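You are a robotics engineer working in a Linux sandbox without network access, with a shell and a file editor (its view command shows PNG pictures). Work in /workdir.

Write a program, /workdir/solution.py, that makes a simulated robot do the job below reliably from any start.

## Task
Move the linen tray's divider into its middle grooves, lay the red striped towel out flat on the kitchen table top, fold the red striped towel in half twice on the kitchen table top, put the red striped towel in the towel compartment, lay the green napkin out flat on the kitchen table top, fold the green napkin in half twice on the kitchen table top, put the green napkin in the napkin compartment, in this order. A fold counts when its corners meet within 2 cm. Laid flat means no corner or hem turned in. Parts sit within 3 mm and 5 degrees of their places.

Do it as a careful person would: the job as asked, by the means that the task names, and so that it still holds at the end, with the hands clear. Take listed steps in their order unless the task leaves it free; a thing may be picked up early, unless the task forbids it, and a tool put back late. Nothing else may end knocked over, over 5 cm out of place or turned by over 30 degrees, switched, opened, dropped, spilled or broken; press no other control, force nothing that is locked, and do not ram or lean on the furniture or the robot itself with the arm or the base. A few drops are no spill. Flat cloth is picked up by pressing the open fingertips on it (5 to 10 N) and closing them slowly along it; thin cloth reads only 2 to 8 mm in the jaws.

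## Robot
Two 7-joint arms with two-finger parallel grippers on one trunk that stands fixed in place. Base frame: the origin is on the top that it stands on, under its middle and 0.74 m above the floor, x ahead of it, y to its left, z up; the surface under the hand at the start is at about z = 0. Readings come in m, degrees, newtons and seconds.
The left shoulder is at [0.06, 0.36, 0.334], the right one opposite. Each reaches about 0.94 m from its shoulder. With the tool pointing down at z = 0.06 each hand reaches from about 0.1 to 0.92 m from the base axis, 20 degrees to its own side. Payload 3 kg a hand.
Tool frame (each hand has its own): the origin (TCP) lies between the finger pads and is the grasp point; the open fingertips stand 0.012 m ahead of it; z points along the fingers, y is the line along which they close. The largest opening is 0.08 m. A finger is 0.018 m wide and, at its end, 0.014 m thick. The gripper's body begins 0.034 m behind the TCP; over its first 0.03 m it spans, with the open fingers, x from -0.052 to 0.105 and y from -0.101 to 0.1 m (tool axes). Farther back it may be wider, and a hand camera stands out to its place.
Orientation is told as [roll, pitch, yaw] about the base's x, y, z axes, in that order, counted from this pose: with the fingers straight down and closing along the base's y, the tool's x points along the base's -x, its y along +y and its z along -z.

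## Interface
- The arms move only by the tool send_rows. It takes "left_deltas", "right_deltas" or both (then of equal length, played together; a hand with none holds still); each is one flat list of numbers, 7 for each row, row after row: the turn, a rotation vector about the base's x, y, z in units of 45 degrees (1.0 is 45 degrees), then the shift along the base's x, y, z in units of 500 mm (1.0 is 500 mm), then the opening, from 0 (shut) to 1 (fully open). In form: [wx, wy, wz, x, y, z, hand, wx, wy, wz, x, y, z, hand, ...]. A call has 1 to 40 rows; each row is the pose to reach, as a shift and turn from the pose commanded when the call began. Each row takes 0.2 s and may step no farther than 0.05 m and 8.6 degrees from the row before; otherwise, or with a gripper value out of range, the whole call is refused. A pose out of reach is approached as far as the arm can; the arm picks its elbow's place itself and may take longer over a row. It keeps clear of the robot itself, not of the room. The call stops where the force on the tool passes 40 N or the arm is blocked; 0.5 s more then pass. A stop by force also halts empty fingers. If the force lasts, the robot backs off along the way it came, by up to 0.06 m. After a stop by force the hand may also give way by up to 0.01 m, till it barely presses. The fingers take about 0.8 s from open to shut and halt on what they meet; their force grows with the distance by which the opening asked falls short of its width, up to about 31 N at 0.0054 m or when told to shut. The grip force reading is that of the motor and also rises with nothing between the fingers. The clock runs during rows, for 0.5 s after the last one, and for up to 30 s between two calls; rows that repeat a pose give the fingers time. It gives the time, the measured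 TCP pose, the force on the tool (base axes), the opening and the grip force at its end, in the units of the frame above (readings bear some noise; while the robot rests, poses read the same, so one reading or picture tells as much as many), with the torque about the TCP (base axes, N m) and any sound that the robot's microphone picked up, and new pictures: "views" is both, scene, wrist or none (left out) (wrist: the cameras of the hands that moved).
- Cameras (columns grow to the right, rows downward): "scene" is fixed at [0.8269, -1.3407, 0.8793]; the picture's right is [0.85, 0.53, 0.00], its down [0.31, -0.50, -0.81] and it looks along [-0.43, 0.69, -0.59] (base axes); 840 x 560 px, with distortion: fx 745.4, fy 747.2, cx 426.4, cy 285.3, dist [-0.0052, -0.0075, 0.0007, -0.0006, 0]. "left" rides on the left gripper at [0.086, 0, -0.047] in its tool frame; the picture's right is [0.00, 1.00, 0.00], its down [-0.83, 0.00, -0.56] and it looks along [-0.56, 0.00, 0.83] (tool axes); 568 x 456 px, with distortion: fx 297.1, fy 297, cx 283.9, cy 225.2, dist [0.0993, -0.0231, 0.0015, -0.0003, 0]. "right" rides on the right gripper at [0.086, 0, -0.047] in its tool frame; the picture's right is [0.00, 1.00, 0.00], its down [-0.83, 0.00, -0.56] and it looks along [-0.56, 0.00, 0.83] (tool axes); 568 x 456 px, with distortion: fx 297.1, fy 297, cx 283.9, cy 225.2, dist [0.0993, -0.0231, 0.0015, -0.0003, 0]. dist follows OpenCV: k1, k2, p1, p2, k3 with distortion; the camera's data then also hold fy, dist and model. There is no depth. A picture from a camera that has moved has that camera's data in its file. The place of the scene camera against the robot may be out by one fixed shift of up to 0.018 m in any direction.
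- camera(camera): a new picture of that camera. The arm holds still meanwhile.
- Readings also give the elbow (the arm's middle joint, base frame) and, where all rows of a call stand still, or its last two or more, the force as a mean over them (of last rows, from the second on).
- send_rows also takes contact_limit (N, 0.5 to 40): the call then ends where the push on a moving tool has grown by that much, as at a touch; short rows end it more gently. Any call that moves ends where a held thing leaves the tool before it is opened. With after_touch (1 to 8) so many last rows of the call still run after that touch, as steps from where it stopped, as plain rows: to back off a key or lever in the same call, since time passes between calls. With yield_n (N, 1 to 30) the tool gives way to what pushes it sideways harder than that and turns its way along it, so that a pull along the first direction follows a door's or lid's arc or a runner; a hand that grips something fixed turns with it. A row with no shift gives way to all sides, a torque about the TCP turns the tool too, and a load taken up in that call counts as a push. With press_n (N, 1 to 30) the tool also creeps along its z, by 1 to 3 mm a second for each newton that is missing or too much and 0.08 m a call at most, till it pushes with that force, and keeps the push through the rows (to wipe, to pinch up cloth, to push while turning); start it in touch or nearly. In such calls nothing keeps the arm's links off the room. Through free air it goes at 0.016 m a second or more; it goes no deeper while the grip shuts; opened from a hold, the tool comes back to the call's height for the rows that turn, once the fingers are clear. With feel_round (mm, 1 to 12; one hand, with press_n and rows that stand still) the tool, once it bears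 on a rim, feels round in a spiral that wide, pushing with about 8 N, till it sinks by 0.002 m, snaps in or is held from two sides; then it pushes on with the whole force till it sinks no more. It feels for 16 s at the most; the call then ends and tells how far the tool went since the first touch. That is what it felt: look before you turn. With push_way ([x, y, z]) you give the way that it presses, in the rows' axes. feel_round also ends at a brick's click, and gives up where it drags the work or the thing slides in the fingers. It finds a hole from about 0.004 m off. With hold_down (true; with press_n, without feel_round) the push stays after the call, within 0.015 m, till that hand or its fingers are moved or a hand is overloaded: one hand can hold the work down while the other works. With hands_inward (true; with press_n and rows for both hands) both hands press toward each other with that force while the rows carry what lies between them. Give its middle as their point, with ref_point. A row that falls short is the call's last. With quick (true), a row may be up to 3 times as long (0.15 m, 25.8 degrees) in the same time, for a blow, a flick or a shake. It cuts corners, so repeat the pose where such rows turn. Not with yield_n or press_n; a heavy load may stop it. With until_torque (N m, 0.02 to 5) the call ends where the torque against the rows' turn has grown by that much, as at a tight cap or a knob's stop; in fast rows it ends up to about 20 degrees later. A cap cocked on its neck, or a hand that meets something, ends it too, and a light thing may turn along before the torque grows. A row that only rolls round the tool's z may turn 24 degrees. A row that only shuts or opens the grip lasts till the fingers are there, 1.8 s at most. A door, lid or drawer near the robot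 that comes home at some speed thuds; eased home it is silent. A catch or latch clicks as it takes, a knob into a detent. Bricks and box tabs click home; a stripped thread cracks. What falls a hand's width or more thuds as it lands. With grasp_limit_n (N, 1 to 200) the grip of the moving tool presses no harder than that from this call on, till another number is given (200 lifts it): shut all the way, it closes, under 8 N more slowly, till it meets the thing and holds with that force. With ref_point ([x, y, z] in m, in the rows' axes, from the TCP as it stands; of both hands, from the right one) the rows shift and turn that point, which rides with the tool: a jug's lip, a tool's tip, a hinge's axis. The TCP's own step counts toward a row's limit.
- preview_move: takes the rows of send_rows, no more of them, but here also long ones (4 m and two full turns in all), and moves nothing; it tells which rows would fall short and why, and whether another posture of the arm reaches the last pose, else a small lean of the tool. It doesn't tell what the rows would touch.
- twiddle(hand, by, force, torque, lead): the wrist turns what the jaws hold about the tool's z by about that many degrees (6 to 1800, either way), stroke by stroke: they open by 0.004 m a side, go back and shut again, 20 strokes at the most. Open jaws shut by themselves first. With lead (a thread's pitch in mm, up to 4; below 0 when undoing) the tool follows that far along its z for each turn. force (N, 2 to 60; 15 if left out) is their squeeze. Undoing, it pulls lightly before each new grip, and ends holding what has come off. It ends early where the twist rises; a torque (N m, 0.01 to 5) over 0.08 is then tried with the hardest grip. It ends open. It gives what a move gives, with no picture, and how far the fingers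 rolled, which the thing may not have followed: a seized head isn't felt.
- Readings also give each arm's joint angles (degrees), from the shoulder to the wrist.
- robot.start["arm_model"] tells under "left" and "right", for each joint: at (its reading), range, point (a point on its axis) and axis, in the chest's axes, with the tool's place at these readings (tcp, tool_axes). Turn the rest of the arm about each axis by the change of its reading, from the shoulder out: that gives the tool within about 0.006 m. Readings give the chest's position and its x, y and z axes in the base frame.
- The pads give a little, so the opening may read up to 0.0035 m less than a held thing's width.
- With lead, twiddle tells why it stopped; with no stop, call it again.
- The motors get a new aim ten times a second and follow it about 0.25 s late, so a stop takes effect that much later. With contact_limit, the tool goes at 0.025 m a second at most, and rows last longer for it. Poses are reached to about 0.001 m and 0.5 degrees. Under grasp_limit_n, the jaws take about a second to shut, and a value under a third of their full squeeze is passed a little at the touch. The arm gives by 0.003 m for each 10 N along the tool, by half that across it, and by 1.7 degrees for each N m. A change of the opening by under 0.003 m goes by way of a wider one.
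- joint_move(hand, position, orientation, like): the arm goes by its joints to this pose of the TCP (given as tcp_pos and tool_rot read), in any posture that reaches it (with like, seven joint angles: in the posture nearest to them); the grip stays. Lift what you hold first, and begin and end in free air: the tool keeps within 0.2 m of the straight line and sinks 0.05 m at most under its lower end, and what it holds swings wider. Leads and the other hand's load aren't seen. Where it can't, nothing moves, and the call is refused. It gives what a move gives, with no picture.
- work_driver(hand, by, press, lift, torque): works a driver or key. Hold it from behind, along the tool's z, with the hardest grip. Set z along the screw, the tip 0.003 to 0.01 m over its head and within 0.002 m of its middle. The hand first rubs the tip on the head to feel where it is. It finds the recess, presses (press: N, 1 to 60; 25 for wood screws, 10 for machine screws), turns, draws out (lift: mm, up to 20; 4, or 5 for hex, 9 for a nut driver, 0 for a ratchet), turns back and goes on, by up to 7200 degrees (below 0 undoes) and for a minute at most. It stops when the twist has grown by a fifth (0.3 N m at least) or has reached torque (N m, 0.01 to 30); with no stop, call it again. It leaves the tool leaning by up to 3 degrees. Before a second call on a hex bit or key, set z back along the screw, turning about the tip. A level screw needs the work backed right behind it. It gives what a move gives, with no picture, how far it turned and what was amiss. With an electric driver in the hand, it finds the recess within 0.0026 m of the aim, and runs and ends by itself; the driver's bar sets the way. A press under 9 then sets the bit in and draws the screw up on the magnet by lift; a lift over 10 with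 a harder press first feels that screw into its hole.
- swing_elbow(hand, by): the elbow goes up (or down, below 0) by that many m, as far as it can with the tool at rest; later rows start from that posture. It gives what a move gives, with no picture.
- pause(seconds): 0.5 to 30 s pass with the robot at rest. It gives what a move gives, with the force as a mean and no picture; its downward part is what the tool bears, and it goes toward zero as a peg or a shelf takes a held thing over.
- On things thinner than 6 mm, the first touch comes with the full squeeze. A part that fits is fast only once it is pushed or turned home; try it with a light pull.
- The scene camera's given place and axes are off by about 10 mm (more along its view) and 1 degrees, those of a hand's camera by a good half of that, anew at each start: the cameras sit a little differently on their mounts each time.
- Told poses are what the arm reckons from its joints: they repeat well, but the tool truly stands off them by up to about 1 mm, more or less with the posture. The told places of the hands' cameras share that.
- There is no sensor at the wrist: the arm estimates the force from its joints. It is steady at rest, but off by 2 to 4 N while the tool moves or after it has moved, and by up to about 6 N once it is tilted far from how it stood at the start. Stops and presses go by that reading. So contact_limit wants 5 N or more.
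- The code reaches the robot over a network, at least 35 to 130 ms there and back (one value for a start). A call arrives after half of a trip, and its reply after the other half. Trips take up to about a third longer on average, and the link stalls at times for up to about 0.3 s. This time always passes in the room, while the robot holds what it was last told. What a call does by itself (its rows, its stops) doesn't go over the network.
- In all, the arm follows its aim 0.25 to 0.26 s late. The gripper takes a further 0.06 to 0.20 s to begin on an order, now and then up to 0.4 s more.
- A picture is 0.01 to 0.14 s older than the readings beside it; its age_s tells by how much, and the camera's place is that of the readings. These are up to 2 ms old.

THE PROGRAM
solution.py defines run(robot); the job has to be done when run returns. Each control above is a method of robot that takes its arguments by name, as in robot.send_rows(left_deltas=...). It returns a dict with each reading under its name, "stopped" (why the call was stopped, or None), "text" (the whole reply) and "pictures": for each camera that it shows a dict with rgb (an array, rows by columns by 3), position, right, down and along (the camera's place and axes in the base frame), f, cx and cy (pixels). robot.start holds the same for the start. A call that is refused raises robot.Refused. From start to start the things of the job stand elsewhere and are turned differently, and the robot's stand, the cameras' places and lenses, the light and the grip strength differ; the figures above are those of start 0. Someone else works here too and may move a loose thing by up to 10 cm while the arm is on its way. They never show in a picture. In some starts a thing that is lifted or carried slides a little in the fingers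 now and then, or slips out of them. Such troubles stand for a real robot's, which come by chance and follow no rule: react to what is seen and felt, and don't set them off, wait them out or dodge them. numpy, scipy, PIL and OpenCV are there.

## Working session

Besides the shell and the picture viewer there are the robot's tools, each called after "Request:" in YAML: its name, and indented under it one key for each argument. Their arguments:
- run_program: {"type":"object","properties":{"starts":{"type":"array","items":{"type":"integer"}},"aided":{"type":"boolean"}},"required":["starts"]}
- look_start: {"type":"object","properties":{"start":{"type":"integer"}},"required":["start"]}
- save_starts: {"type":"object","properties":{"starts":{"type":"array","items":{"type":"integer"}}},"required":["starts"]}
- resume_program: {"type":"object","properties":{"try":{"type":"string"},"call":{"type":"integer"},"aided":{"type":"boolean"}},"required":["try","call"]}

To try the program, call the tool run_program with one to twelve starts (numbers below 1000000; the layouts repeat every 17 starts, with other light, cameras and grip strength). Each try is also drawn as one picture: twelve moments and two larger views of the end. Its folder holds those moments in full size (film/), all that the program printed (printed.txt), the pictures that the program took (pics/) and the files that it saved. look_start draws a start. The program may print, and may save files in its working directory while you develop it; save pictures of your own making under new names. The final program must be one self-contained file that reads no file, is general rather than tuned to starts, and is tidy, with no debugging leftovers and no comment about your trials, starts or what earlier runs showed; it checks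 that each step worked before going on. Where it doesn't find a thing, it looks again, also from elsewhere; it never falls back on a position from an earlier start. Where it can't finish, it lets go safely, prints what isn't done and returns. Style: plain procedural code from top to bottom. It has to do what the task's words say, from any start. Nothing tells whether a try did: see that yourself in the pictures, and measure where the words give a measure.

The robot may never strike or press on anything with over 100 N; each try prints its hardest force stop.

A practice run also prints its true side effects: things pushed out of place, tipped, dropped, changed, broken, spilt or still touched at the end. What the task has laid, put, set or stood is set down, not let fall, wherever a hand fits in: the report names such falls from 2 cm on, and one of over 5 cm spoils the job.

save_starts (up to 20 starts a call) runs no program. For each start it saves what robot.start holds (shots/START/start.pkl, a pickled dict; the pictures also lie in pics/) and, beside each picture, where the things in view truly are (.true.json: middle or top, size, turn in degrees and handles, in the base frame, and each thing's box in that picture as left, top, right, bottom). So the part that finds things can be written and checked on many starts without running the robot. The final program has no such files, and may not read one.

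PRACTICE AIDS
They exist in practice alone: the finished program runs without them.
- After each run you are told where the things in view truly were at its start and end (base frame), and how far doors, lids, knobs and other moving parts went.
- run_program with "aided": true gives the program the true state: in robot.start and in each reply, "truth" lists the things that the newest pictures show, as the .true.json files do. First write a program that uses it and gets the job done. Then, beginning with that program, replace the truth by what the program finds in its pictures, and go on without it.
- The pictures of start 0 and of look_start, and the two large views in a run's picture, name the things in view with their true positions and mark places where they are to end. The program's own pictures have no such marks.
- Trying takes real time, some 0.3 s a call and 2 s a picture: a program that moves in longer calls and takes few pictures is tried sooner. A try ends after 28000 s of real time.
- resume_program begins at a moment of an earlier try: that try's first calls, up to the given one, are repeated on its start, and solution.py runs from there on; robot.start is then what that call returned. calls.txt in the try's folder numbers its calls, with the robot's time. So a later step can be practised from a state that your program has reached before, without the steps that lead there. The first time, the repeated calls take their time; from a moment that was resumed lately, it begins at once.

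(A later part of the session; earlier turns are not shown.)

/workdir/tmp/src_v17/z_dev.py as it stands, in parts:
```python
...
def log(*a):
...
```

```bash
cd /workdir && cat src/e_spread.py
```

```text
# ---------------------------------------------------------------- laying a cloth out

SIZE = {'towel': (0.43, 0.315), 'napkin': (0.322, 0.322)}
INSET = 0.02  # how far from an edge's end a hand takes it
UPPER_LAYER = 0.02  # how much farther in than usual a pinch is set to get only the upper of two layers
TILT = 8  # by how much hands that work abreast lean toward each other


def hem_beside(shape, index, side, distance):
    """The outline's point at a distance from one of its points, the way into the cloth there, and how crooked it is."""
    line = shape['outline']
    steps = side * np.arange(int(distance / MM) - 25, int(distance / MM) + 16)
    middle, direction, scatter = line_through(line[(index + steps) % len(line)])
    stray = abs((line[index] - middle) @ across(direction))
    return line[(index + steps[25]) % len(line)], side * across(direction), scatter / 0.002 + stray / 0.012


def striped_along(shape, points, along):
    """At what share of the places the towel's stripes, which follow its long hems, run in a direction."""
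    turn = wrap(lookup(shape, shape['stripes'], points) - heading(along), 180)
    return np.mean(lookup(shape, shape['mask'], points) & (np.abs(turn) < 20))


def crosswise(shape, points, along):
    """At what share of the places the cloth shows that no long hem of its top layer runs in a direction."""
    return 0 if shape['stripes'] is None else 1 - striped_along(shape, points, along)


def corner_grips(shape, corners):
    """Ways to take a cloth at a corner, each as its flaw, the point of the edge, the way into the cloth and the hand's yaw.

    A hem is better than the very tip, which may stay curled after the pinch.
    """
    grips = []
    for corner in corners:
        edges = corner['back'], corner['ahead']
        grips.append((corner['flaw'] + 3, corner['at'], unit(sum(edges)), None))
        narrow = max(0, PINCH / np.tan(np.radians(corner['angle'])))
        for along, side in (edges, edges[::-1]) if 55 < corner['angle'] < 150 else ():
            edge, inward = corner['at'] + (0.017 + narrow) * along, unit(side - (side @ along) * along)
            flaw = corner['flaw'] + narrow / 0.03 + 0.7 * crosswise(shape, edge + 0.025 * (inward + along), along)
            grips.append((flaw, edge, inward, heading(along)))
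    return grips


def grips_beside(shape, corners):
    """Ways to take a cloth a little beside a corner."""
    beside = [(corner['flaw'], side, *hem_beside(shape, corner['index'], side, 0.055)) for corner in corners for side in (-1, 1)]
    return [(flaw + crooked - 1.5, edge, inward, heading(inward) - 90 * side) for flaw, side, edge, inward, crooked in beside]


def outer_grips(shape, centre):
    """Ways to take a cloth anywhere on its outline, the farther from a centre the better."""
    grips = []
    for index in range(0, len(shape['outline']), 15):
        edge, inward, crooked = hem_beside(shape, index, 1, 0.025)
        if not lookup(shape, shape['unseen'], edge):
            grips.append((gap(edge, centre), edge, inward))
    farthest = max([distance for distance, _, _ in grips], default=0)
    return [(7 + 50 * (farthest - distance), edge, inward, None) for distance, edge, inward in grips]


def best_grip(hands, grips, depth):
    """The hand and the pinch for the best of the grips that is in reach and has not been tried in vain."""
    for flaw, edge, inward, yaw in sorted(grips, key=lambda g: g[0]):
        for hand in hands:
            spot = pinch_at(hand, edge + depth * inward, inward, yaw) or pinch_at(hand, edge + depth * inward, inward)
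            if spot and all(gap(spot[0], old) > 0.015 for old in S['tried']):
                log('edge spot', flaw, 'tip' if yaw is None else 'hem', hand, spot[0], spot[1], yaw, depth)
                return hand, spot
    return None, None


def pick_up(hand, cloth, shape, spot):
    """Pinch the cloth and raise it a little; returns whether it holds."""
    S['tried'].append(spot[0])
    if pinch(cloth, shape, **{hand: spot}):
        go(hand, way(tcp(hand) + 0.04 * UP), step=0.015)
        squeeze_fully(hand)
    if not holding(hand):
        let_go([hand])
    return holding(hand)


def lookout(hand):
    """From where a hand watches the cloth hang from the other one."""
    return viewpoint(at(bench() + [0.02, -0.05 + 0.4 * SIDE[hand]], 0.42), -90 * SIDE[hand], 62)


def hang_up(hand, cloth):
    """Lift the cloth by one hand and bring it over the bench; returns how far down it hangs."""
    other, height = OTHER[hand], np.hypot(*SIZE[cloth]) + 0.08
    go(other, lookout(other))
    out = away_from_shoulders(hand, 0.42)
    path = [way(at(out, 0.25)), way(at(out, height))]
    if out[1] < -0.25 and hand == 'right':
        path = [way(at(out, 0.25)), way((0.40, -0.6, height - 0.03), 0), way((0.46, -0.25, height), 30)]
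    S['last seen'][cloth] = [bench()]
    go(hand, *path, way(at(bench() + [0.02, -0.05], height), -60 * SIDE[hand]), ease=5)
    squeeze_fully(hand)
    rest(1.0)
    lowest = hanging_end(picture(other, 'rough'), cloth, tcp(hand))
    log('HANG', lowest and height - lowest, st(hand), truth(cloth)[0])
    if not holding(hand):
        raise Trouble(f'the {cloth} slipped out')
    return 0.2 if lowest is None else height - lowest


def take_far_end(hand, cloth, length, keep, depth):
    """Lower the hanging cloth onto the bench, drawing it toward the hand's own side; the other hand pinches its far end."""
    side, other = SIDE[hand], OTHER[hand]
    x, y = bench() + [0.02, -0.035 - (0.055 if keep else 0.095) * side]
    path = [(-0.03, length + 0.03), (0.07, length - 0.04)]
    path += [(0.34, max(length - 0.26, 0.13))] if keep else [(0.22, max(length - 0.17, 0.03)), (0.235, 0.025)]
    go(hand, *[way((x, y + side * ahead, z)) for ahead, z in path], step=0.03, ease=3)
    near_end = tcp(hand)[:2]
    if not keep:
        let_go([hand])
        go(hand, way(at(near_end, 0.15)), lookout(hand))
    S['tried'] = []
    for attempt in range(3):
        go(other, viewpoint((x - 0.02, y - side * 0.14, 0.32), 75 * side, 25))
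        shape = see_cloth(picture(other, 'trail'), cloth, (x - 0.2, x + 0.2, *sorted([y - side * 0.2, y + side * 0.22])))
        if shape is None or keep != holding(hand):
            break
        tip = np.min(side * shape['outline'][:, 1])
        corners = [{**c, 'flaw': c['flaw'] + 40 * max(0, side * c['at'][1] - tip)} for c in shape['corners'] if side * c['at'][1] < tip + 0.05]
        grips = corner_grips(shape, corners) + outer_grips(shape, near_end)
        if keep and other == 'right' and cloth == 'napkin':
            grips += grips_beside(shape, corners)
        _, spot = best_grip([other], [g for g in grips if not keep or gap(g[1], near_end) > 0.22], depth)
        if spot and pick_up(other, cloth, shape, spot):
            return
    raise Trouble(f'the far end of the {cloth} could not be taken')


def take_both_ends(hand, cloth):
    """Pass the cloth from hand to hand, each taking its lowest tip, until they hold it by opposite corners.

    A cloth that stays short hangs doubled, so only its upper layer is taken next.
    """
    for turn in range(6):
        length = hang_up(hand, cloth)
        share = length / np.hypot(*SIZE[cloth])
        keep = share > (0.88 if cloth == 'towel' and not turn else 0.83) - 0.02 * turn
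        take_far_end(hand, cloth, length, keep, UPPER_LAYER * (share < (0.73 if turn else 0.5)))
        if keep:
            return
        hand = OTHER[hand]
    raise Trouble(f'the {cloth} does not hang freely')


def pair(right, direction, span, z):
    """Waypoints for both hands, the left one a span from the right, with their cameras on the outside."""
    return {'right': way(at(right, z), direction), 'left': way(at(right + span * toward(direction), z), direction - 180)}


def abreast(middle, direction, span, z):
    """Waypoints for both hands on either side of a middle. They lean toward each other, which keeps their wrists apart.

    Close to the right shoulder, both swing toward it.
    """
    tilt = np.interp(span, [0.13, 0.19], [14, TILT])
    right, left = [at(middle + side * span / 2 * toward(direction), z) for side in (-1, 1)]
    swings = [(swing, leaning(direction, tilt - swing) + leaning(180, 0.45 * swing)) for swing in range(0, 27, 2)]
    swing, right_lean = next((s for s in swings if reaches('right', right, s[1])), (0, least_lean('right', right, direction)))
    lean, = between([leaning(direction - 180, tilt)], [leaning(bearing('left', left), tilt + 7)], min(swing / 10, 1))
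    leans = (lean + leaning(180, degrees) for degrees in range(0, 25, 2))
    left_lean = next((lean for lean in leans if reaches('left', left, lean)), least_lean('left', left, direction - 180))
    return {'right': way(right, direction, None, right_lean), 'left': way(left, direction - 180, None, left_lean)}


def held_line():
    """The middle, the direction and the length of the line from the right hand to the left."""
    right, left = tcp('right')[:2], tcp('left')[:2]
    return (right + left) / 2, wrap(heading(left - right)), gap(right, left)


def together(*pairs, **options):
    move(**{hand: [p[hand] for p in pairs] for hand in HANDS}, **options)


def lay_diagonal(cloth):
    """Stretch the cloth between the hands and draw it in over the table's front edge; the right hand lets go."""
    front, diagonal = S['table']['front'], np.hypot(*SIZE[cloth])
    span = max(min(gap(tcp('left'), tcp('right')), 0.7 * diagonal) - 0.02, 0.24)
    together(pair(np.array([front - 0.13, 0.1]), 90, span, 0.30), ease=3)
    span = pull_taut(span, diagonal + 0.02) - 0.005
    direction = 73 if cloth == 'towel' else 62
    end = np.array([front - 0.348, S['table']['left'] - 0.38])
    together(*[pair(np.array([front + 0.05, end[1] - 0.05]), 90, span, z) for z in (0.30, 0.09)], ease=3)
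    laid = pair(end, direction, span, 0.05)
    together(laid, step=0.028)
    move(right=[way(at(end, 0.02))], left=[way(laid['left'][0] - 0.02 * UP, lean=leaning(direction - 180, 12))])
    let_go(['right'])
    return end


def take_next_corner(cloth, dropped):
    """The right hand takes the corner that lies a long hem away from the one in the left hand, if that hem lies on top."""
    length = SIZE[cloth][0]
    for attempt in range(3):
        go('right', way(at(tcp('right'), 0.15)), viewpoint(at(bench() - [0.13, 0.14], 0.42), 0, 22))
        shape = see_cloth(picture('right', 'diag'), cloth, box_round(bench(), 0.3))
        spot = next_corner(shape, length, dropped) if shape and holding('left') else None
        if spot is None:
            break
        if pinch(cloth, shape, right=spot):
            return True
        let_go(['right'])
    return False


def next_corner(shape, length, dropped):
    diagonal = unit(tcp('left')[:2] - dropped)
    held, choices = tcp('left')[:2] + 0.02 * diagonal, []
    for corner in shape['corners']:
        to_held, misfit = unit(held - corner['at']), abs(gap(held, corner['at']) / length - 0.98)
        along, side = sorted([corner['back'], corner['ahead']], key=lambda edge: -edge @ to_held)
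        inward = unit(side - (side @ along) * along)
        spot = pinch_at('right', corner['at'] + INSET * along, inward, heading(inward) + 90 * np.sign(across(inward) @ along))
        covered = crosswise(shape, corner['at'] + 0.04 * inward + np.linspace(0.08, 0.26, 10)[:, None] * to_held, to_held)
        log('  corner', corner['at'], corner['flaw'], misfit, along @ to_held, covered, bool(spot))
        if spot and covered < 0.35 and abs((corner['at'] - held) @ across(diagonal)) > 0.1 and gap(spot[0][:2], tcp('left')[:2]) > 0.2:
            choices.append((corner['flaw'] + 15 * misfit + 5 * (1 - along @ to_held), spot))
    flaw, spot = min(choices, key=lambda choice: choice[0], default=(np.inf, None))
    log('NEXT', flaw, truth(D['cloth']))
    return spot if flaw < 6 else None


def straight_edges(shape, least):
    """The straight stretches of the outline that are at least so long, counterclockwise, each as its two ends."""
    line = shape['outline']
    ends = cv2.approxPolyDP((line / MM).astype(np.float32), 11, True)[:, 0] * MM
    ends = np.sort([np.argmin(np.linalg.norm(line - p, axis=1)) for p in ends])
    edges = []
    for k, first in enumerate(ends):
        for skip in (1, 2):
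            points = np.roll(line, -first, 0)[:(ends[(k + skip) % len(ends)] - first) % len(line) + 1]
            if gap(points[0], points[-1]) > least and line_through(points)[2] < 0.007:
                edges.append(points)
    return edges


def hems_on_top(shape, length):
    """Lines between two corners of the outline where a long hem of the towel lies across other layers, each with its flaw."""
    hems = []
    for a, b in permutations([corner['at'] for corner in shape['corners']], 2) if shape['stripes'] is not None else ():
        points, along = np.linspace(a, b, 400), unit(b - a)
        inside, outside = [striped_along(shape, points[120:-40] + side * 0.03 * across(along), along) for side in (1, -1)]
        if 0.8 < gap(a, b) / length < 1.15 and inside > 0.7 and outside < 0.3:
            hems.append((1.5 + 5 * striped_along(shape, points - 0.015 * across(along), along), points))
    return hems


def hem_end(shape, hand, run, along, depth):
    """The pinch nearest to the beginning of a hem, and its flaw."""
    flaw = min([corner['flaw'] for corner in shape['corners'] if gap(corner['at'], run[0]) < 0.015] + [2.0])
    for farther in np.arange(0, 0.075, 0.01):
        edge = run[np.argmax(np.linalg.norm(run - run[0], axis=1) > INSET * (1 if flaw < 1.5 else 1.5) + farther)]
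        spot = pinch_at(hand, edge + depth * across(along), across(along), heading(along) - 180 * (hand == 'left'), 0 if heading(along) > 45 else TILT)
        if spot:
            return spot, flaw + 30 * farther
    return None, np.inf


def open_hem(shape, cloth):
    """The best long hem on the cloth's far or right side: its flaw, whether it is the far one, and the pinches near its ends."""
    length, depth, hems = SIZE[cloth][0], UPPER_LAYER * (shape['area'] < 0.58 * np.prod(SIZE[cloth])), []
    for flaw, points in [(0, edge) for edge in straight_edges(shape, 0.7 * length)] + hems_on_top(shape, length):
        _, along, scatter = line_through(points)
        share = gap(points[0], points[-1]) / length
        if not -30 < heading(along) < 155 or share > 1.15:
            continue
        right, right_flaw = hem_end(shape, 'right', points, along, depth)
        left, left_flaw = hem_end(shape, 'left', points[::-1], along, depth)
        covered = crosswise(shape, points[40:-40] + 0.035 * across(along), along)
        flaw += right_flaw + left_flaw + scatter / 0.004 + 10 * abs(share - 1) + 7 * covered
        log('  hem', points[[0, -1]], share, flaw, right_flaw, left_flaw, covered)
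        if flaw < 8 and gap(left[0], right[0]) > 0.16 + 0.07 * abs(along[0]):
            hems.append((flaw, heading(along) > 45, {'right': right, 'left': left}))
    hem = min(hems, key=lambda hem: hem[0] + 1.5 * (hem[1] and S['change hem']), default=None)
    log('HEM', *(hem[:2] if hem else (np.inf, None)))
    return hem


def middle_line(cloth):
    """The y of the middle of a cloth that is laid out on the bench."""
    return S['table']['left'] - max(SIZE[cloth][0] / 2 + 0.025, 0.22)


def hold_up(cloth):
    """Lift the cloth by both ends of a hem and pull that taut; returns the span between the hands."""
    length, depth = SIZE[cloth]
    middle, direction, span = held_line()
    span, goal = min(span, length - 2 * INSET) - 0.015, np.array([S['table']['front'] - 0.16, middle_line(cloth)])
    S['last seen'][cloth] = [bench()]
    move(step=0.02, **{hand: [leaned(hand, at(tcp(hand) + 0.008 * unit(tcp(OTHER[hand]) - tcp(hand)), 0.07), None, None, S['aim'][hand][1])]
                       for hand in HANDS})
    for hand in HANDS:
        squeeze_fully(hand)
    together(*[abreast(*between((middle, direction, span, 0.07), (goal, 90, span, depth + 0.05), share)) for share in (1 / 3, 2 / 3, 1)], ease=3)
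    return pull_taut(span, length + 0.01)


def hem_at(cloth, span, x, z):
    return pair(np.array([x, middle_line(cloth) - span / 2]), 90, span, z)


def draw_in(cloth, span):
    """Lay the cloth that both hands hold by a hem by drawing it in over the table's front edge."""
    front, depth = S['table']['front'], SIZE[cloth][1]
    near = front + 0.02 - depth
    together(*[hem_at(cloth, span, front + 0.05, z) for z in (depth + 0.03, 0.08)], ease=3)
    log('hung', truth(cloth))
    together(*[hem_at(cloth, span, x, z) for x, z in ((front - 0.06, 0.06), (near + 0.03, 0.045), (near, 0.025))], step=0.025)
    let_go(HANDS)
    S['laid outward'] = 0


def lay_outward(cloth, span):
    """Lay the cloth that both hands hold by a hem away from the robot, letting go past the table's edge, where the pinch falls open."""
    end, depth = S['table']['front'] + 0.008, SIZE[cloth][1]
    together(hem_at(cloth, span, end - depth - 0.005, depth + 0.015), ease=4)
    rest(0.5)
    picture('right', 'out'); log('OUT', st('left'), truth(cloth))
    together(*[hem_at(cloth, span, x, z) for x, z in ((end - depth + 0.06, depth - 0.03), (end - 0.02, 0.04), (end, 0.02))], step=0.022)
    let_go(HANDS)
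    S['laid outward'] += 1


def lay_by_hem(cloth, shape, flaw, far, spots):
    """Lay the cloth again by an open hem. A hem with a fault is drawn in, so that it hangs free the next time."""
    if not pinch(cloth, shape, **spots):
        raise Trouble('a pinch missed')
    span = hold_up(cloth)
    faulty = span < SIZE[cloth][0] - 0.075 or flaw > 3.5 or (far and S['laid outward'] >= (1 if flaw > 2.5 else 2))
    (draw_in if faulty else lay_outward)(cloth, span)
    S['change hem'] = far or not faulty  # a fault that the pinches have clamped only falls out if another hem is taken


def slide_spots(shape, cloth):
    """For an open cloth that hangs over the table's front edge: where each hand presses on it and how far it slides."""
    fit, (length, depth), front = rectangle_of(shape), SIZE[cloth], S['table']['front']
    right, _, _, left = quad = fit['quad']
    if over_table(quad, 0.001).all() or shape['area'] < 0.62 * length * depth or abs(gap(right, left) - length) > 0.035:
        return None
    if fit['missing'][[0, 3]].max() > 0.025 or fit['stray'] > 0.03:
        return None
    along, inset, slides = unit(left - right), np.array([0.028, gap(right, left) / 2 - 0.06]), {}
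    middle = (left + right) / 2
    goal = np.array([front - 0.012 - depth, np.clip(middle_line(cloth), middle[1] - 0.02, middle[1] + 0.02)])
    for hand, yaw, opening, lean in (('right', 90, 0.02, np.zeros(2)), ('left', 0, 0.05, leaning(180, 20))):
        p = middle - inset[0] * across(along) + SIDE[hand] * inset[1] * along
        q = goal + inset * [1, SIDE[hand]]
        lean = lean if hand == 'left' else least_lean(hand, at(min(p, q, key=lambda r: r[1]), PINCH_Z), yaw)
        slides[hand] = way(at(p, PINCH_Z), yaw, opening, lean), at(q - p, 0)
    return slides if all(shift[0] < 0.005 for _, shift in slides.values()) and abs(along[0]) < 0.3 else None


def slide_back(cloth, shape, slides):
    """Press the fingertips on the cloth behind its near hem and slide it fully onto the table."""
    spots = {hand: spot for hand, (spot, _) in slides.items()}
    approach(cloth, shape, spots)
    touch_down(spots)
    goals = {hand: tcp(hand) + shift for hand, (_, shift) in slides.items()}
    for _ in range(4):
        rows = int(max(gap(tcp(hand)[:2], goals[hand][:2]) for hand in HANDS) / 0.01) + 2
        shares = np.r_[0, 0, np.linspace(0, 1, rows), 1]
        sliding = {hand: [(tcp(hand) + share * at(goals[hand] - tcp(hand), 0), *here(hand)[1:]) for share in shares] for hand in HANDS}
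        if not play(sliding, press_n=6, push_way=[0, 0, -1]):
            break
    log('SLID', [s for _, s in slides.values()], st('left'), st('right'))
    lift_off(HANDS, 0.04)


def fetch(cloth, shape):
    """Bring a cloth that offers no edge to the right hand onto the bench, by a pinch anywhere on it."""
    depth = cv2.distanceTransform(shape['mask'].astype(np.uint8), cv2.DIST_L2, 5)[::12, ::12] * MM
    points = grid(shape['box'], PINCH_Z)[::12, ::12]
    for p in points[depth > 0.01][np.argsort(-depth[depth > 0.01])]:
        tray = S['tray']
        along, sideways = (p[:2] - tray['middle']) @ tray['along'], (p[:2] - tray['middle']) @ across(tray['along'])
        if over_tray(p, 0.045):
            p = p + (TRAY_FLOOR + 0.01) * UP
            if not (0.062 < abs(along) < 0.18 and abs(sideways) < 0.08):
                continue
        for hand in HANDS:
            for yaw in heading(tray['along']) + np.array([0, 180, 90, -90]):
                yaw = easy_yaw(hand, p, yaw)
                if over_table(p, 0.03) and can_press(hand, p, yaw, (0, 0)) and all(gap(p, old) > 0.02 for old in S['tried']):
                    S['tried'].append(p)
                    log('FETCH', hand, p, yaw)
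                    station(**{hand: way(at(p, 0.25), yaw, PINCH)})
                    if pinch(cloth, shape, **{hand: way(p, yaw, PINCH, (0, 0))}):
                        go(hand, way(tcp(hand) + 0.04 * UP), step=0.015)
                    set_down(cloth)
                    return
    S['tried'] = []


def unfurl(cloth, shape):
    """Take a heap up, find two neighbouring corners of it and lay it out by them."""
    grips = corner_grips(shape, shape['corners']) + outer_grips(shape, shape['middle'])
    neat = sum(corner['flaw'] < 1 for corner in shape['corners']) > 2 and shape['area'] < 0.58 * np.prod(SIZE[cloth])
    hand, spot = best_grip(['right', 'left'] if shape['middle'][1] > -0.1 else ['right'], grips, UPPER_LAYER * neat)
    if spot is None:
        return fetch(cloth, shape)
    if shape['middle'][1] > -0.25:
        station(**{OTHER[hand]: lookout(OTHER[hand]), hand: way(at(bench() + [0, 0.1 if hand == 'left' else -0.35], 0.26), spot[1], spot[3])})
    if pick_up(hand, cloth, shape, spot):
        take_both_ends(hand, cloth)
        S['tried'], S['change hem'] = [], False
        if take_next_corner(cloth, lay_diagonal(cloth)):
            draw_in(cloth, hold_up(cloth))
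        else:
            let_go(['left'])


def set_down(cloth):
    """Bring whatever the hands still hold down on the bench and open them."""
    holders = sorted((hand for hand in HANDS if holding(hand)), key=lambda hand: tcp(hand)[2])
    low = all(tcp(hand)[2] < 0.04 and over_table(tcp(hand), -0.03) and not over_tray(tcp(hand)) for hand in holders)
    carrier = None if low else holders[-1]
    idle = [hand for hand in HANDS if hand != carrier and S['aim'][hand][2] < 0.02]
    if idle:
        let_go(idle, 0.03)
    if not carrier and gap(tcp('left'), tcp('right')) < 0.25:
        part_hands()
    if carrier:
        rise([OTHER[carrier]], 0.2)
        go(OTHER[carrier], PARKED[OTHER[carrier]])
        S['last seen'][cloth] = [bench()]
        out, spot = away_from_shoulders(carrier, 0.36), bench() + [0.02, 0.04]
        go(carrier, way(at(out, 0.25)), way(at(out, 0.55)), way(at(spot, 0.55), -60 * SIDE[carrier]), way(at(spot, 0.4)),
           way(at(bench() + [0, -0.12], 0.025)), ease=3)
        let_go([carrier])
```

```bash
cd /workdir && cat dev/ed.py; echo ------; cat dev/mock.py; echo ------; cat dev/o.py; cat build.sh; nproc; python -c "import pyflakes; print('pyflakes ok')"
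```

```text
class F:
    def __init__(s,name): s.p='/workdir/src/'+name; s.t=open(s.p).read()
    def sub(s,a,b):
        assert s.t.count(a)==1,(s.t.count(a),a)
        s.t=s.t.replace(a,b); return s
    def span(s,a,b,new):
        i=s.t.index(a); j=s.t.index(b,i) if b else len(s.t)
        s.t=s.t[:i]+new+s.t[j:]; return s
    def __enter__(s): return s
    def __exit__(s,e,*a):
        if e is None: open(s.p,'w').write(s.t)
------
# dry run of the new steps against an ideal robot
from o import *
import copy
class R:
    Refused=type('Refused',(Exception,),{})
    def send_rows(s,**k):
        out={'stopped':None,'text':'','clock':S['now']['clock']+1}
        for h in HANDS:
            if h+'_deltas' in k:
                r=np.array(k[h+'_deltas']).reshape(-1,7); assert 1<=len(r)<=40
                st_=np.diff(np.r_[np.zeros((1,7)),r],axis=0); assert np.linalg.norm(st_[:,3:6],axis=1).max()*0.5<=0.05, 'step'
                T=[Rotation.from_rotvec(x[:3]*45,degrees=True) for x in np.r_[np.zeros((1,7)),r]]
                assert max(np.degrees((b*a.inv()).magnitude()) for a,b in zip(T,T[1:]))<=8.6,'turn'
                out[h+'_tcp_pos']=(tcp(h)+r[-1,3:6]*0.5).tolist()
                out[h+'_tool_rot']=Rotation.from_matrix(T[-1].as_matrix()@axes(h)@FINGERS_DOWN).as_euler('xyz',degrees=True).tolist()
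                out[h+'_gripper_width']=max(r[-1,6]*0.08,next(W)if h=='right' and r[-1,6]==0 and jaws(h)>0.007 else jaws(h) if jaws(h)<0.007 else 0.003); out[h+'_grasp_force']=30
        return out
    def pause(s,**k): return {'stopped':None,'text':''}
    swing_elbow=joint_move=camera=pause
import itertools
picture=lambda *a:None
g=globals()
import o
for name,val in dict(picture=lambda *a:None,bulge=lambda *a:0,still_there=lambda *a:True,find_tray=lambda:None,dev_call=lambda r:None).items(): setattr(o,name,val)
for f,cloth,step in (('10:167','towel','smooth'),('3:536','napkin','smooth'),('9:209','napkin',0),('5:520','napkin',1),('5:562','napkin',2),('0:321','towel',1),('0:370','towel',2)):
    k,t=map(int,f.split(':')); fs=sorted(glob.glob(f'/workdir/runs/026_start{k}/s*find.pkl')); cs=[pickle.load(open(x,'rb'))['now']['clock'] for x in fs]
    d=load(fs[int(np.argmin(np.abs(np.array(cs)-t)))]); S['robot']=R(); S['one layer']=0.002; S['bulge allowed']=0.007; W=itertools.chain([0.002,0.002],itertools.repeat(0.004))
    sh=see_cloth(d['pic'],cloth,box_round(bench(),0.33)); c0=S['now']['clock']
    if step=='smooth': smooth_corners(cloth,sh)
    elif step==2: put_away(cloth,sh)
    else: fold(cloth,sh,step)
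    print(f,step,'calls',S['now']['clock']-c0)
------
import kin, sys, pickle, glob, os, numpy as np, cv2
for _f in sorted(glob.glob('/workdir/src/[a-z]_*.py')): exec(compile(open(_f).read(), _f, 'exec'))
D['quiet'] = True
S.update(table=dict(front=0.608, left=0.536, right=-0.90), tray=dict(middle=np.array([0.353, -0.097]), along=np.array([1.0, 0]), length=0.424, width=0.276), wood={}, mount={})
def load(f):
    d = pickle.load(open(f, 'rb')); d['hand'] = h = f.split('/')[-1].split('_')[1]; s = f.split('/')[-2].split('start')[-1]
    d['pic']['rgb'] = np.ascontiguousarray(cv2.imdecode(d['png'], 1)[:, :, ::-1])
    if 'S' in d: S.update(d['S']); S['now'] = d['now']
    elif h != 'scene':
        raw = d['pic']; S['now'] = d['now'] = d['last']
        def conv(raw, L): return {'rgb': raw['rgb'], 'hand': h, 'opening': L[h + '_gripper_width'], 'tool': (np.array(L[h + '_tcp_pos']), kin.rot(*L[h + '_tool_rot'])), 'position': raw['position'], 'axes': np.array([raw['right'], raw['down'], raw['along']]), 'lens': np.array([[raw['f'], 0, raw['cx']], [0, raw['fy'], raw['cy']], [0, 0, 1]]), 'dist': raw['dist']}
        d['pic'] = remount(conv(raw, d['now']), np.load(f'/workdir/tmp/fix_{s}_{h}.npy'))
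        c = pickle.load(open(sorted(glob.glob(os.path.dirname(f) + f'/s*_{h}_cal.pkl'))[0], 'rb')); c['pic']['rgb'] = np.ascontiguousarray(cv2.imdecode(c['png'], 1)[:, :, ::-1])
        learn_wood(conv(c['pic'], c['last']), (0.25, 0.55, 0.1, 0.45) if h == 'left' else (0.3, 0.55, -0.55, -0.3))
    D['truth'] = d['truth']
    return d
def sheet(ims, cols, labels=None, W=None, out='/workdir/tmp/m.jpg'):
    ims = [np.ascontiguousarray(np.clip(i, 0, 255).astype(np.uint8)) for i in ims]
    if W: ims = [cv2.resize(i, (W, int(i.shape[0] * W / i.shape[1])), interpolation=cv2.INTER_AREA if W < i.shape[1] else cv2.INTER_CUBIC) for i in ims]
    for i, l in zip(ims, labels or []): cv2.putText(i, l, (4, 14), 0, 0.45, (0, 255, 255), 1)
    H = max(i.shape[0] for i in ims); Wd = max(i.shape[1] for i in ims)
    ims = [np.pad(i, ((0, H - i.shape[0] + 2), (0, Wd - i.shape[1] + 2), (0, 0))) for i in ims]
    while len(ims) % cols: ims.append(ims[0] * 0)
    cv2.imwrite(out, np.vstack([np.hstack(ims[r:r + cols]) for r in range(0, len(ims), cols)])[:, :, ::-1], [cv2.IMWRITE_JPEG_QUALITY, 90])
def lab(f): return f.split('/')[-2].split('start')[-1] + ' ' + f.split('/')[-1][1:-4]
def px(p, box): return (int(round((p[1] - box[2]) / MM)), int(round((p[0] - box[0]) / MM)))
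def drawn(d, box, seg=True):
    rgb = np.ascontiguousarray(redraw(d['pic'], grid(box, 0.002))[0].astype(np.uint8))
    for cloth in ('towel', 'napkin'):
        sh = see_cloth(d['pic'], cloth, box) if seg else None
        if sh:
            cv2.polylines(rgb, [np.array([px(p, box) for p in sh['outline']])], True, (0, 255, 255), 1)
            for c in sh['corners']:
                cv2.circle(rgb, px(c['at'], box), 7, (255, 255, 0), 1); cv2.putText(rgb, f"{c['flaw']:.1f}", tuple(np.add(px(c['at'], box), (7, -5)).tolist()), 0, 0.55, (255, 255, 0), 1)
        for p in truth(cloth)[0]: cv2.circle(rgb, px(p, box), 3, (0, 80, 255) if p[2] < 0.02 else (255, 0, 255), -1)
    return rgb
BOXES = {'B': (0.17, 0.65, 0.0, 0.6), 'A': (0.0, 0.65, -0.93, -0.4), 'T': (0.1, 0.6, -0.28, 0.1)}
if __name__ == '__main__':
    mode, cols, Wd = sys.argv[1], int(sys.argv[2]), int(sys.argv[3]); fs = sys.argv[4:]
    sheet([load(f)['pic']['rgb'] if mode == 'raw' else drawn(load(f), BOXES[mode.upper()], mode.isupper()) for f in fs], cols, [lab(f) for f in fs], Wd)
#!/bin/bash
cd /workdir; cat src/[a-z]_*.py > solution.py; python3 -c "import ast;ast.parse(open('solution.py').read())" && python3 -m pyflakes solution.py 2>/dev/null; wc -l solution.py
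2Traceback (most recent call last):
  File "<string>", line 1, in <module>
    import pyflakes; print('pyflakes ok')
    ^^^^^^^^^^^^^^^
ModuleNotFoundError: No module named 'pyflakes'
```

```bash
cd /workdir && grep -h "FOLD laid" runs/030_*/log.txt | cut -c1-260 | head -30; python3 - <<'E'
import glob,re,ast
vals=[]
for f in sorted(glob.glob('/workdir/runs/0[23][0-9]_*/log.txt')):
    if int(f.split('/')[-2][:3])<26: continue
    L=open(f).read().split('\n')
    for i,l in enumerate(L):
        if ' STATE 0 ' in l and 'RECT' in L[i-1]:
            m=re.search(r'\]\] (\[[^\]]*\]) ',L[i-1]); nxt=' '.join(L[i+1].split()[3:4])
            vals.append((max(ast.literal_eval(m.group(1))),nxt))
import numpy as np
for k in set(v[1] for v in vals): print(k,np.sort([round(v[0]*1000,1) for v in vals if v[1]==k]))
E
```

```text
[1519s 442.5 c236] FOLD laid L [0.585, 0.374, 0.02] [0, -7, -179] F[0, 0, 3] w0.0025 g29 q[0, 32, 0, 124, 0, 31, -181] R [0.303, 0.374, 0.02] [3, -1, 0] F[0, -2, 2] w0.0025 g29 q[57, 67, 22, 63, -27, 50, 83] [[0.277, 0.181, 0.001], [0.595, 0.177, 0.002], [0.59
[1192s 363.0 c189] FOLD laid L [0.584, 0.316, 0.02] [0, -8, 179] F[0, -2, 2] w0.0019 g38 q[0, 32, 4, 124, -4, 31, -172] R [0.291, 0.316, 0.02] [0, -7, 0] F[0, -1, 0] w0.0021 g39 q[71, 53, 1, 85, -12, 39, 81] [[0.599, 0.172, 0.001], [0.276, 0.17, 0.002], [0.277
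[1430s 412.8 c215] FOLD laid L [0.45, 0.31, 0.03] [0, -14, -89] F[1, 0, -1] w0.0023 g39 q[-13, 19, 21, 152, 43, 10, -126] R [0.45, 0.179, 0.03] [0, -14, 90] F[0, 0, 0] w0.0034 g34 q[44, 43, 9, 106, 8, 19, -47] [[0.587, 0.16, 0.003], [0.586, 0.161, 0.001], [0.5
[2719s 794.6 c399] FOLD laid L [0.581, 0.369, 0.021] [0, -8, -179] F[0, -1, 0] w0.0023 g39 q[-14, 32, 12, 124, -13, 31, -171] R [0.3, 0.369, 0.02] [0, -8, 0] F[0, -1, 1] w0.0023 g39 q[69, 64, 5, 64, -17, 50, 82] [[0.281, 0.168, 0.005], [0.597, 0.17, 0.011], [0
[2940s 868.8 c432] FOLD laid L [0.451, 0.372, 0.031] [0, -7, -90] F[1, -9, 0] w0.0025 g24 q[-3, 18, 4, 152, 37, 10, -125] R [0.451, 0.18, 0.032] [0, -8, 90] F[3, 7, 0] w0.0048 g39 q[38, 45, 15, 103, -12, 26, -30] [[0.571, 0.162, 0.001], [0.587, 0.17, 0.014], [
[1042s 310.0 c161] FOLD laid L [0.585, 0.37, 0.02] [0, -8, 179] F[-1, 0, 0] w0.0024 g37 q[-5, 32, 4, 124, -4, 31, -177] R [0.304, 0.371, 0.023] [0, -8, 0] F[3, -4, 7] w0.0029 g26 q[64, 65, 13, 62, -25, 52, 85] [[0.302, 0.192, 0.017], [0.595, 0.173, 0.007], [0.
[1115s 308.9 c158] FOLD laid L [0.582, 0.318, 0.019] [0, -8, -179] F[0, 0, 0] w0.0019 g45 q[-3, 32, 7, 124, -6, 31, -170] R [0.293, 0.317, 0.02] [0, -8, 0] F[0, -1, -1] w0.0019 g45 q[71, 53, 1, 84, -13, 40, 81] [[0.279, 0.173, 0.001], [0.603, 0.175, 0.004], [0
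[1332s 353.1 c184] FOLD laid L [0.451, 0.315, 0.029] [0, -13, -89] F[0, -1, -2] w0.0022 g40 q[-15, 19, 22, 152, 38, 9, -122] R [0.451, 0.18, 0.03] [0, -13, 90] F[1, 0, 1] w0.0033 g37 q[44, 43, 9, 106, 6, 20, -45] [[0.588, 0.165, 0.001], [0.591, 0.169, 0.007], 
[2503s 674.0 c355] FOLD laid L [0.585, 0.371, 0.02] [0, -7, -179] F[0, 0, 0] w0.0022 g45 q[0, 32, 0, 124, 0, 31, -181] R [0.298, 0.372, 0.02] [0, -8, 0] F[1, -2, 1] w0.0022 g45 q[68, 64, 7, 63, -18, 50, 83] [[0.286, 0.175, 0.001], [0.601, 0.176, 0.003], [0.601
[2705s 734.7 c386] FOLD laid L [0.451, 0.374, 0.031] [0, -8, -90] F[0, -10, 0] w0.0033 g34 q[5, 18, -3, 151, 43, 13, -130] R [0.453, 0.182, 0.033] [0, -8, 90] F[3, 8, 1] w0.0044 g45 q[37, 45, 16, 102, -14, 26, -29] [[0.581, 0.165, 0.003], [0.587, 0.167, 0.007]
[1191s 336.3 c183] FOLD laid L [0.585, 0.315, 0.02] [0, -8, 179] F[0, -1, 0] w0.0019 g38 q[-3, 32, 7, 123, -7, 31, -170] R [0.293, 0.315, 0.02] [0, -8, 0] F[0, -1, 1] w0.0019 g38 q[76, 53, -5, 85, -5, 38, 78] [[0.604, 0.172, 0.005], [0.28, 0.176, 0.006], [0.27
[1460s 396.8 c218] FOLD laid L [0.452, 0.313, 0.03] [0, -13, -90] F[1, -1, -1] w0.0022 g38 q[40, 22, -28, 148, 69, 24, -143] R [0.452, 0.178, 0.03] [0, -13, 90] F[0, 0, 1] w0.003 g26 q[50, 43, 3, 106, 16, 20, -51] [[0.587, 0.157, 0.006], [0.585, 0.165, 0.001],
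[2513s 663.4 c354] FOLD laid L [0.582, 0.315, 0.02] [0, -8, 179] F[0, 0, 0] w0.0022 g24 q[0, 32, 5, 124, -4, 31, -172] R [0.296, 0.315, 0.02] [0, -7, 0] F[0, -2, 1] w0.0019 g38 q[65, 53, 7, 84, -20, 40, 85] [[0.62, 0.203, 0.002], [0.605, 0.178, 0.011], [0.281,
[1443s 435.0 c246] FOLD laid L [0.583, 0.372, 0.02] [0, -8, -179] F[0, -1, 1] w0.0024 g34 q[-11, 32, 9, 124, -10, 31, -174] R [0.3, 0.372, 0.021] [0, -8, 0] F[0, 0, 0] w0.0024 g34 q[65, 65, 12, 62, -24, 52, 85] [[0.602, 0.178, 0.001], [0.288, 0.174, 0.001], [0
[1835s 516.8 c287] FOLD laid L [0.451, 0.375, 0.03] [0, -8, -90] F[1, -7, 1] w0.004 g27 q[-9, 18, 9, 153, 30, 10, -121] R [0.452, 0.181, 0.032] [0, -8, 90] F[1, 6, 2] w0.0042 g29 q[32, 47, 21, 102, -22, 28, -24] [[0.579, 0.164, 0.003], [0.579, 0.165, 0.001], [
[2551s 713.3 c379] FOLD laid L [0.582, 0.372, 0.02] [0, -7, 179] F[0, -3, 2] w0.0024 g33 q[6, 32, -7, 124, 7, 31, -186] R [0.301, 0.371, 0.021] [0, -7, 0] F[-1, 0, 1] w0.0024 g33 q[67, 65, 8, 63, -19, 51, 83] [[0.598, 0.172, 0.001], [0.279, 0.177, 0.001], [0.2
[2785s 785.7 c413] FOLD laid L [0.452, 0.376, 0.03] [0, -8, -89] F[0, -7, 1] w0.0035 g33 q[18, 19, -14, 150, 53, 16, -137] R [0.453, 0.181, 0.032] [0, -8, 89] F[2, 7, 0] w0.0051 g33 q[36, 45, 16, 102, -15, 27, -28] [[0.587, 0.17, 0.003], [0.588, 0.171, 0.001],
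[1064s 353.5 c189] FOLD laid L [0.586, 0.315, 0.02] [0, -8, -179] F[0, -1, 0] w0.002 g22 q[-3, 33, 7, 123, -7, 32, -170] R [0.294, 0.316, 0.02] [0, -8, 0] F[1, 0, 0] w0.0019 g34 q[64, 54, 9, 84, -23, 41, 87] [[0.602, 0.171, 0.001], [0.602, 0.168, 0.002], [0.27
[1291s 403.0 c216] FOLD laid L [0.453, 0.314, 0.03] [0, -13, -89] F[2, 0, 0] w0.0028 g20 q[-17, 20, 23, 152, 35, 9, -119] R [0.453, 0.179, 0.03] [0, -13, 90] F[0, 0, 0] w0.0038 g24 q[36, 45, 16, 106, -7, 20, -36] [[0.596, 0.166, 0.004], [0.594, 0.165, 0.004], 
[2340s 697.3 c378] FOLD laid L [0.587, 0.37, 0.02] [0, -7, -180] F[-1, 0, 1] w0.0026 g27 q[14, 33, -14, 123, 15, 32, -191] R [0.301, 0.37, 0.02] [0, -7, 0] F[1, 0, 0] w0.0024 g34 q[67, 64, 8, 63, -20, 50, 83] [[0.603, 0.176, 0.001], [0.287, 0.173, 0.001], [0.2
[2503s 751.3 c409] FOLD laid L [0.454, 0.377, 0.031] [0, -8, -90] F[2, -3, 2] w0.0024 g34 q[32, 21, -27, 149, 60, 20, -142] R [0.455, 0.18, 0.032] [0, -8, 89] F[1, 5, 1] w0.0047 g32 q[35, 46, 18, 102, -17, 27, -27] [[0.589, 0.173, 0.003], [0.589, 0.179, 0.001]
[2121s 636.1 c319] FOLD laid L [0.583, 0.316, 0.02] [0, -8, -179] F[0, 0, 0] w0.0021 g18 q[9, 32, -4, 124, 6, 31, -179] R [0.295, 0.315, 0.02] [0, -8, 0] F[0, -1, 1] w0.0021 g18 q[77, 53, -6, 85, -3, 39, 76] [[0.605, 0.171, 0.005], [0.601, 0.173, 0.003], [0.27
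[2368s 690.0 c346] FOLD laid L [0.452, 0.312, 0.031] [0, -13, -90] F[0, -2, 1] w0.0032 g28 q[51, 24, -38, 147, 75, 29, -146] R [0.452, 0.179, 0.03] [0, -13, 89] F[0, 1, 1] w0.0038 g20 q[50, 43, 3, 106, 16, 20, -52] [[0.597, 0.165, 0.007], [0.596, 0.167, 0.006]
[968s 281.7 c150] FOLD laid L [0.583, 0.369, 0.021] [0, -8, -179] F[0, -1, 1] w0.0023 g42 q[-13, 32, 11, 124, -12, 32, -172] R [0.301, 0.368, 0.02] [0, -7, 0] F[0, 0, 0] w0.0023 g42 q[60, 66, 19, 63, -32, 53, 88] [[0.6, 0.173, 0.001], [0.283, 0.172, 0.001], [0
[1172s 337.3 c182] FOLD laid L [0.452, 0.371, 0.03] [0, -8, -90] F[1, -10, 1] w0.0036 g37 q[-12, 18, 12, 153, 28, 9, -119] R [0.453, 0.179, 0.032] [0, -8, 90] F[1, 11, 1] w0.0048 g42 q[36, 45, 16, 103, -14, 26, -29] [[0.587, 0.165, 0.005], [0.586, 0.166, 0.003
[2884s 841.6 c436] FOLD laid L [0.584, 0.369, 0.02] [0, -8, 179] F[0, 0, 1] w0.0024 g42 q[-7, 32, 5, 124, -6, 31, -176] R [0.3, 0.369, 0.02] [0, -8, 0] F[0, 0, 0] w0.0023 g42 q[64, 65, 13, 63, -25, 52, 86] [[0.608, 0.176, 0.001], [0.294, 0.173, 0.001], [0.282,
[2097s 559.3 c282] FOLD laid L [0.582, 0.316, 0.021] [0, -8, 180] F[-1, 1, 0] w0.0019 g32 q[4, 32, 0, 124, 0, 31, -176] R [0.293, 0.316, 0.02] [0, -7, 0] F[0, -1, 1] w0.0019 g32 q[83, 54, -13, 85, 5, 38, 71] [[0.275, 0.174, 0.007], [0.597, 0.174, 0.006], [0.60
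[2413s 625.5 c318] FOLD laid L [0.45, 0.313, 0.03] [0, -13, -90] F[0, 2, 0] w0.0025 g32 q[52, 25, -40, 147, 75, 30, -146] R [0.45, 0.179, 0.03] [0, -13, 90] F[1, 0, 1] w0.0029 g25 q[56, 43, -1, 105, 25, 21, -58] [[0.579, 0.157, 0.001], [0.585, 0.165, 0.009], [
[1371s 409.7 c202] FOLD laid L [0.584, 0.37, 0.02] [0, -7, 180] F[0, -1, 2] w0.0026 g32 q[-9, 32, 7, 124, -8, 31, -175] R [0.3, 0.369, 0.02] [0, -8, 0] F[0, -2, 0] w0.0024 g32 q[77, 64, -6, 64, -2, 49, 76] [[0.601, 0.175, 0.004], [0.285, 0.171, 0.002], [0.281,
[1582s 466.4 c233] FOLD laid L [0.453, 0.371, 0.031] [0, -8, -90] F[1, -9, 1] w0.0034 g32 q[19, 19, -15, 150, 53, 16, -137] R [0.453, 0.179, 0.032] [0, -8, 90] F[0, 8, 0] w0.0053 g29 q[51, 43, 2, 103, 6, 26, -43] [[0.587, 0.166, 0.005], [0.586, 0.166, 0.001], 
!! [4.2 4.2 4.3 6.1]
CURL [ 3.1  3.2  3.5  4.   4.2  4.3  4.7  4.9  4.9  5.1  5.2  5.4  5.5  5.6
  5.7  5.7  5.8  5.9  6.   6.1  6.2  6.5  6.6  6.7  6.8  7.6  7.8  7.9
  7.9 11. ]
still [3.2 3.4 4.3 4.5 5.7 5.7 7.2 8.  9.6 9.9]
pressed [ 3.7  3.8  4.9  5.2  6.   6.2  7.1  8.   8.3  8.8  8.9  9.9 10. ]
SMOOTH [ 3.5  3.7  4.   4.1  4.2  4.5  4.5  4.8  5.2  5.3  5.3  6.1  6.2  6.5
  6.5  6.6  7.   7.3  7.4  7.6  7.8  7.9  8.   8.   8.2  8.3  8.3  8.4
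  8.4  8.4  8.8  9.6 10.1 10.7]
```

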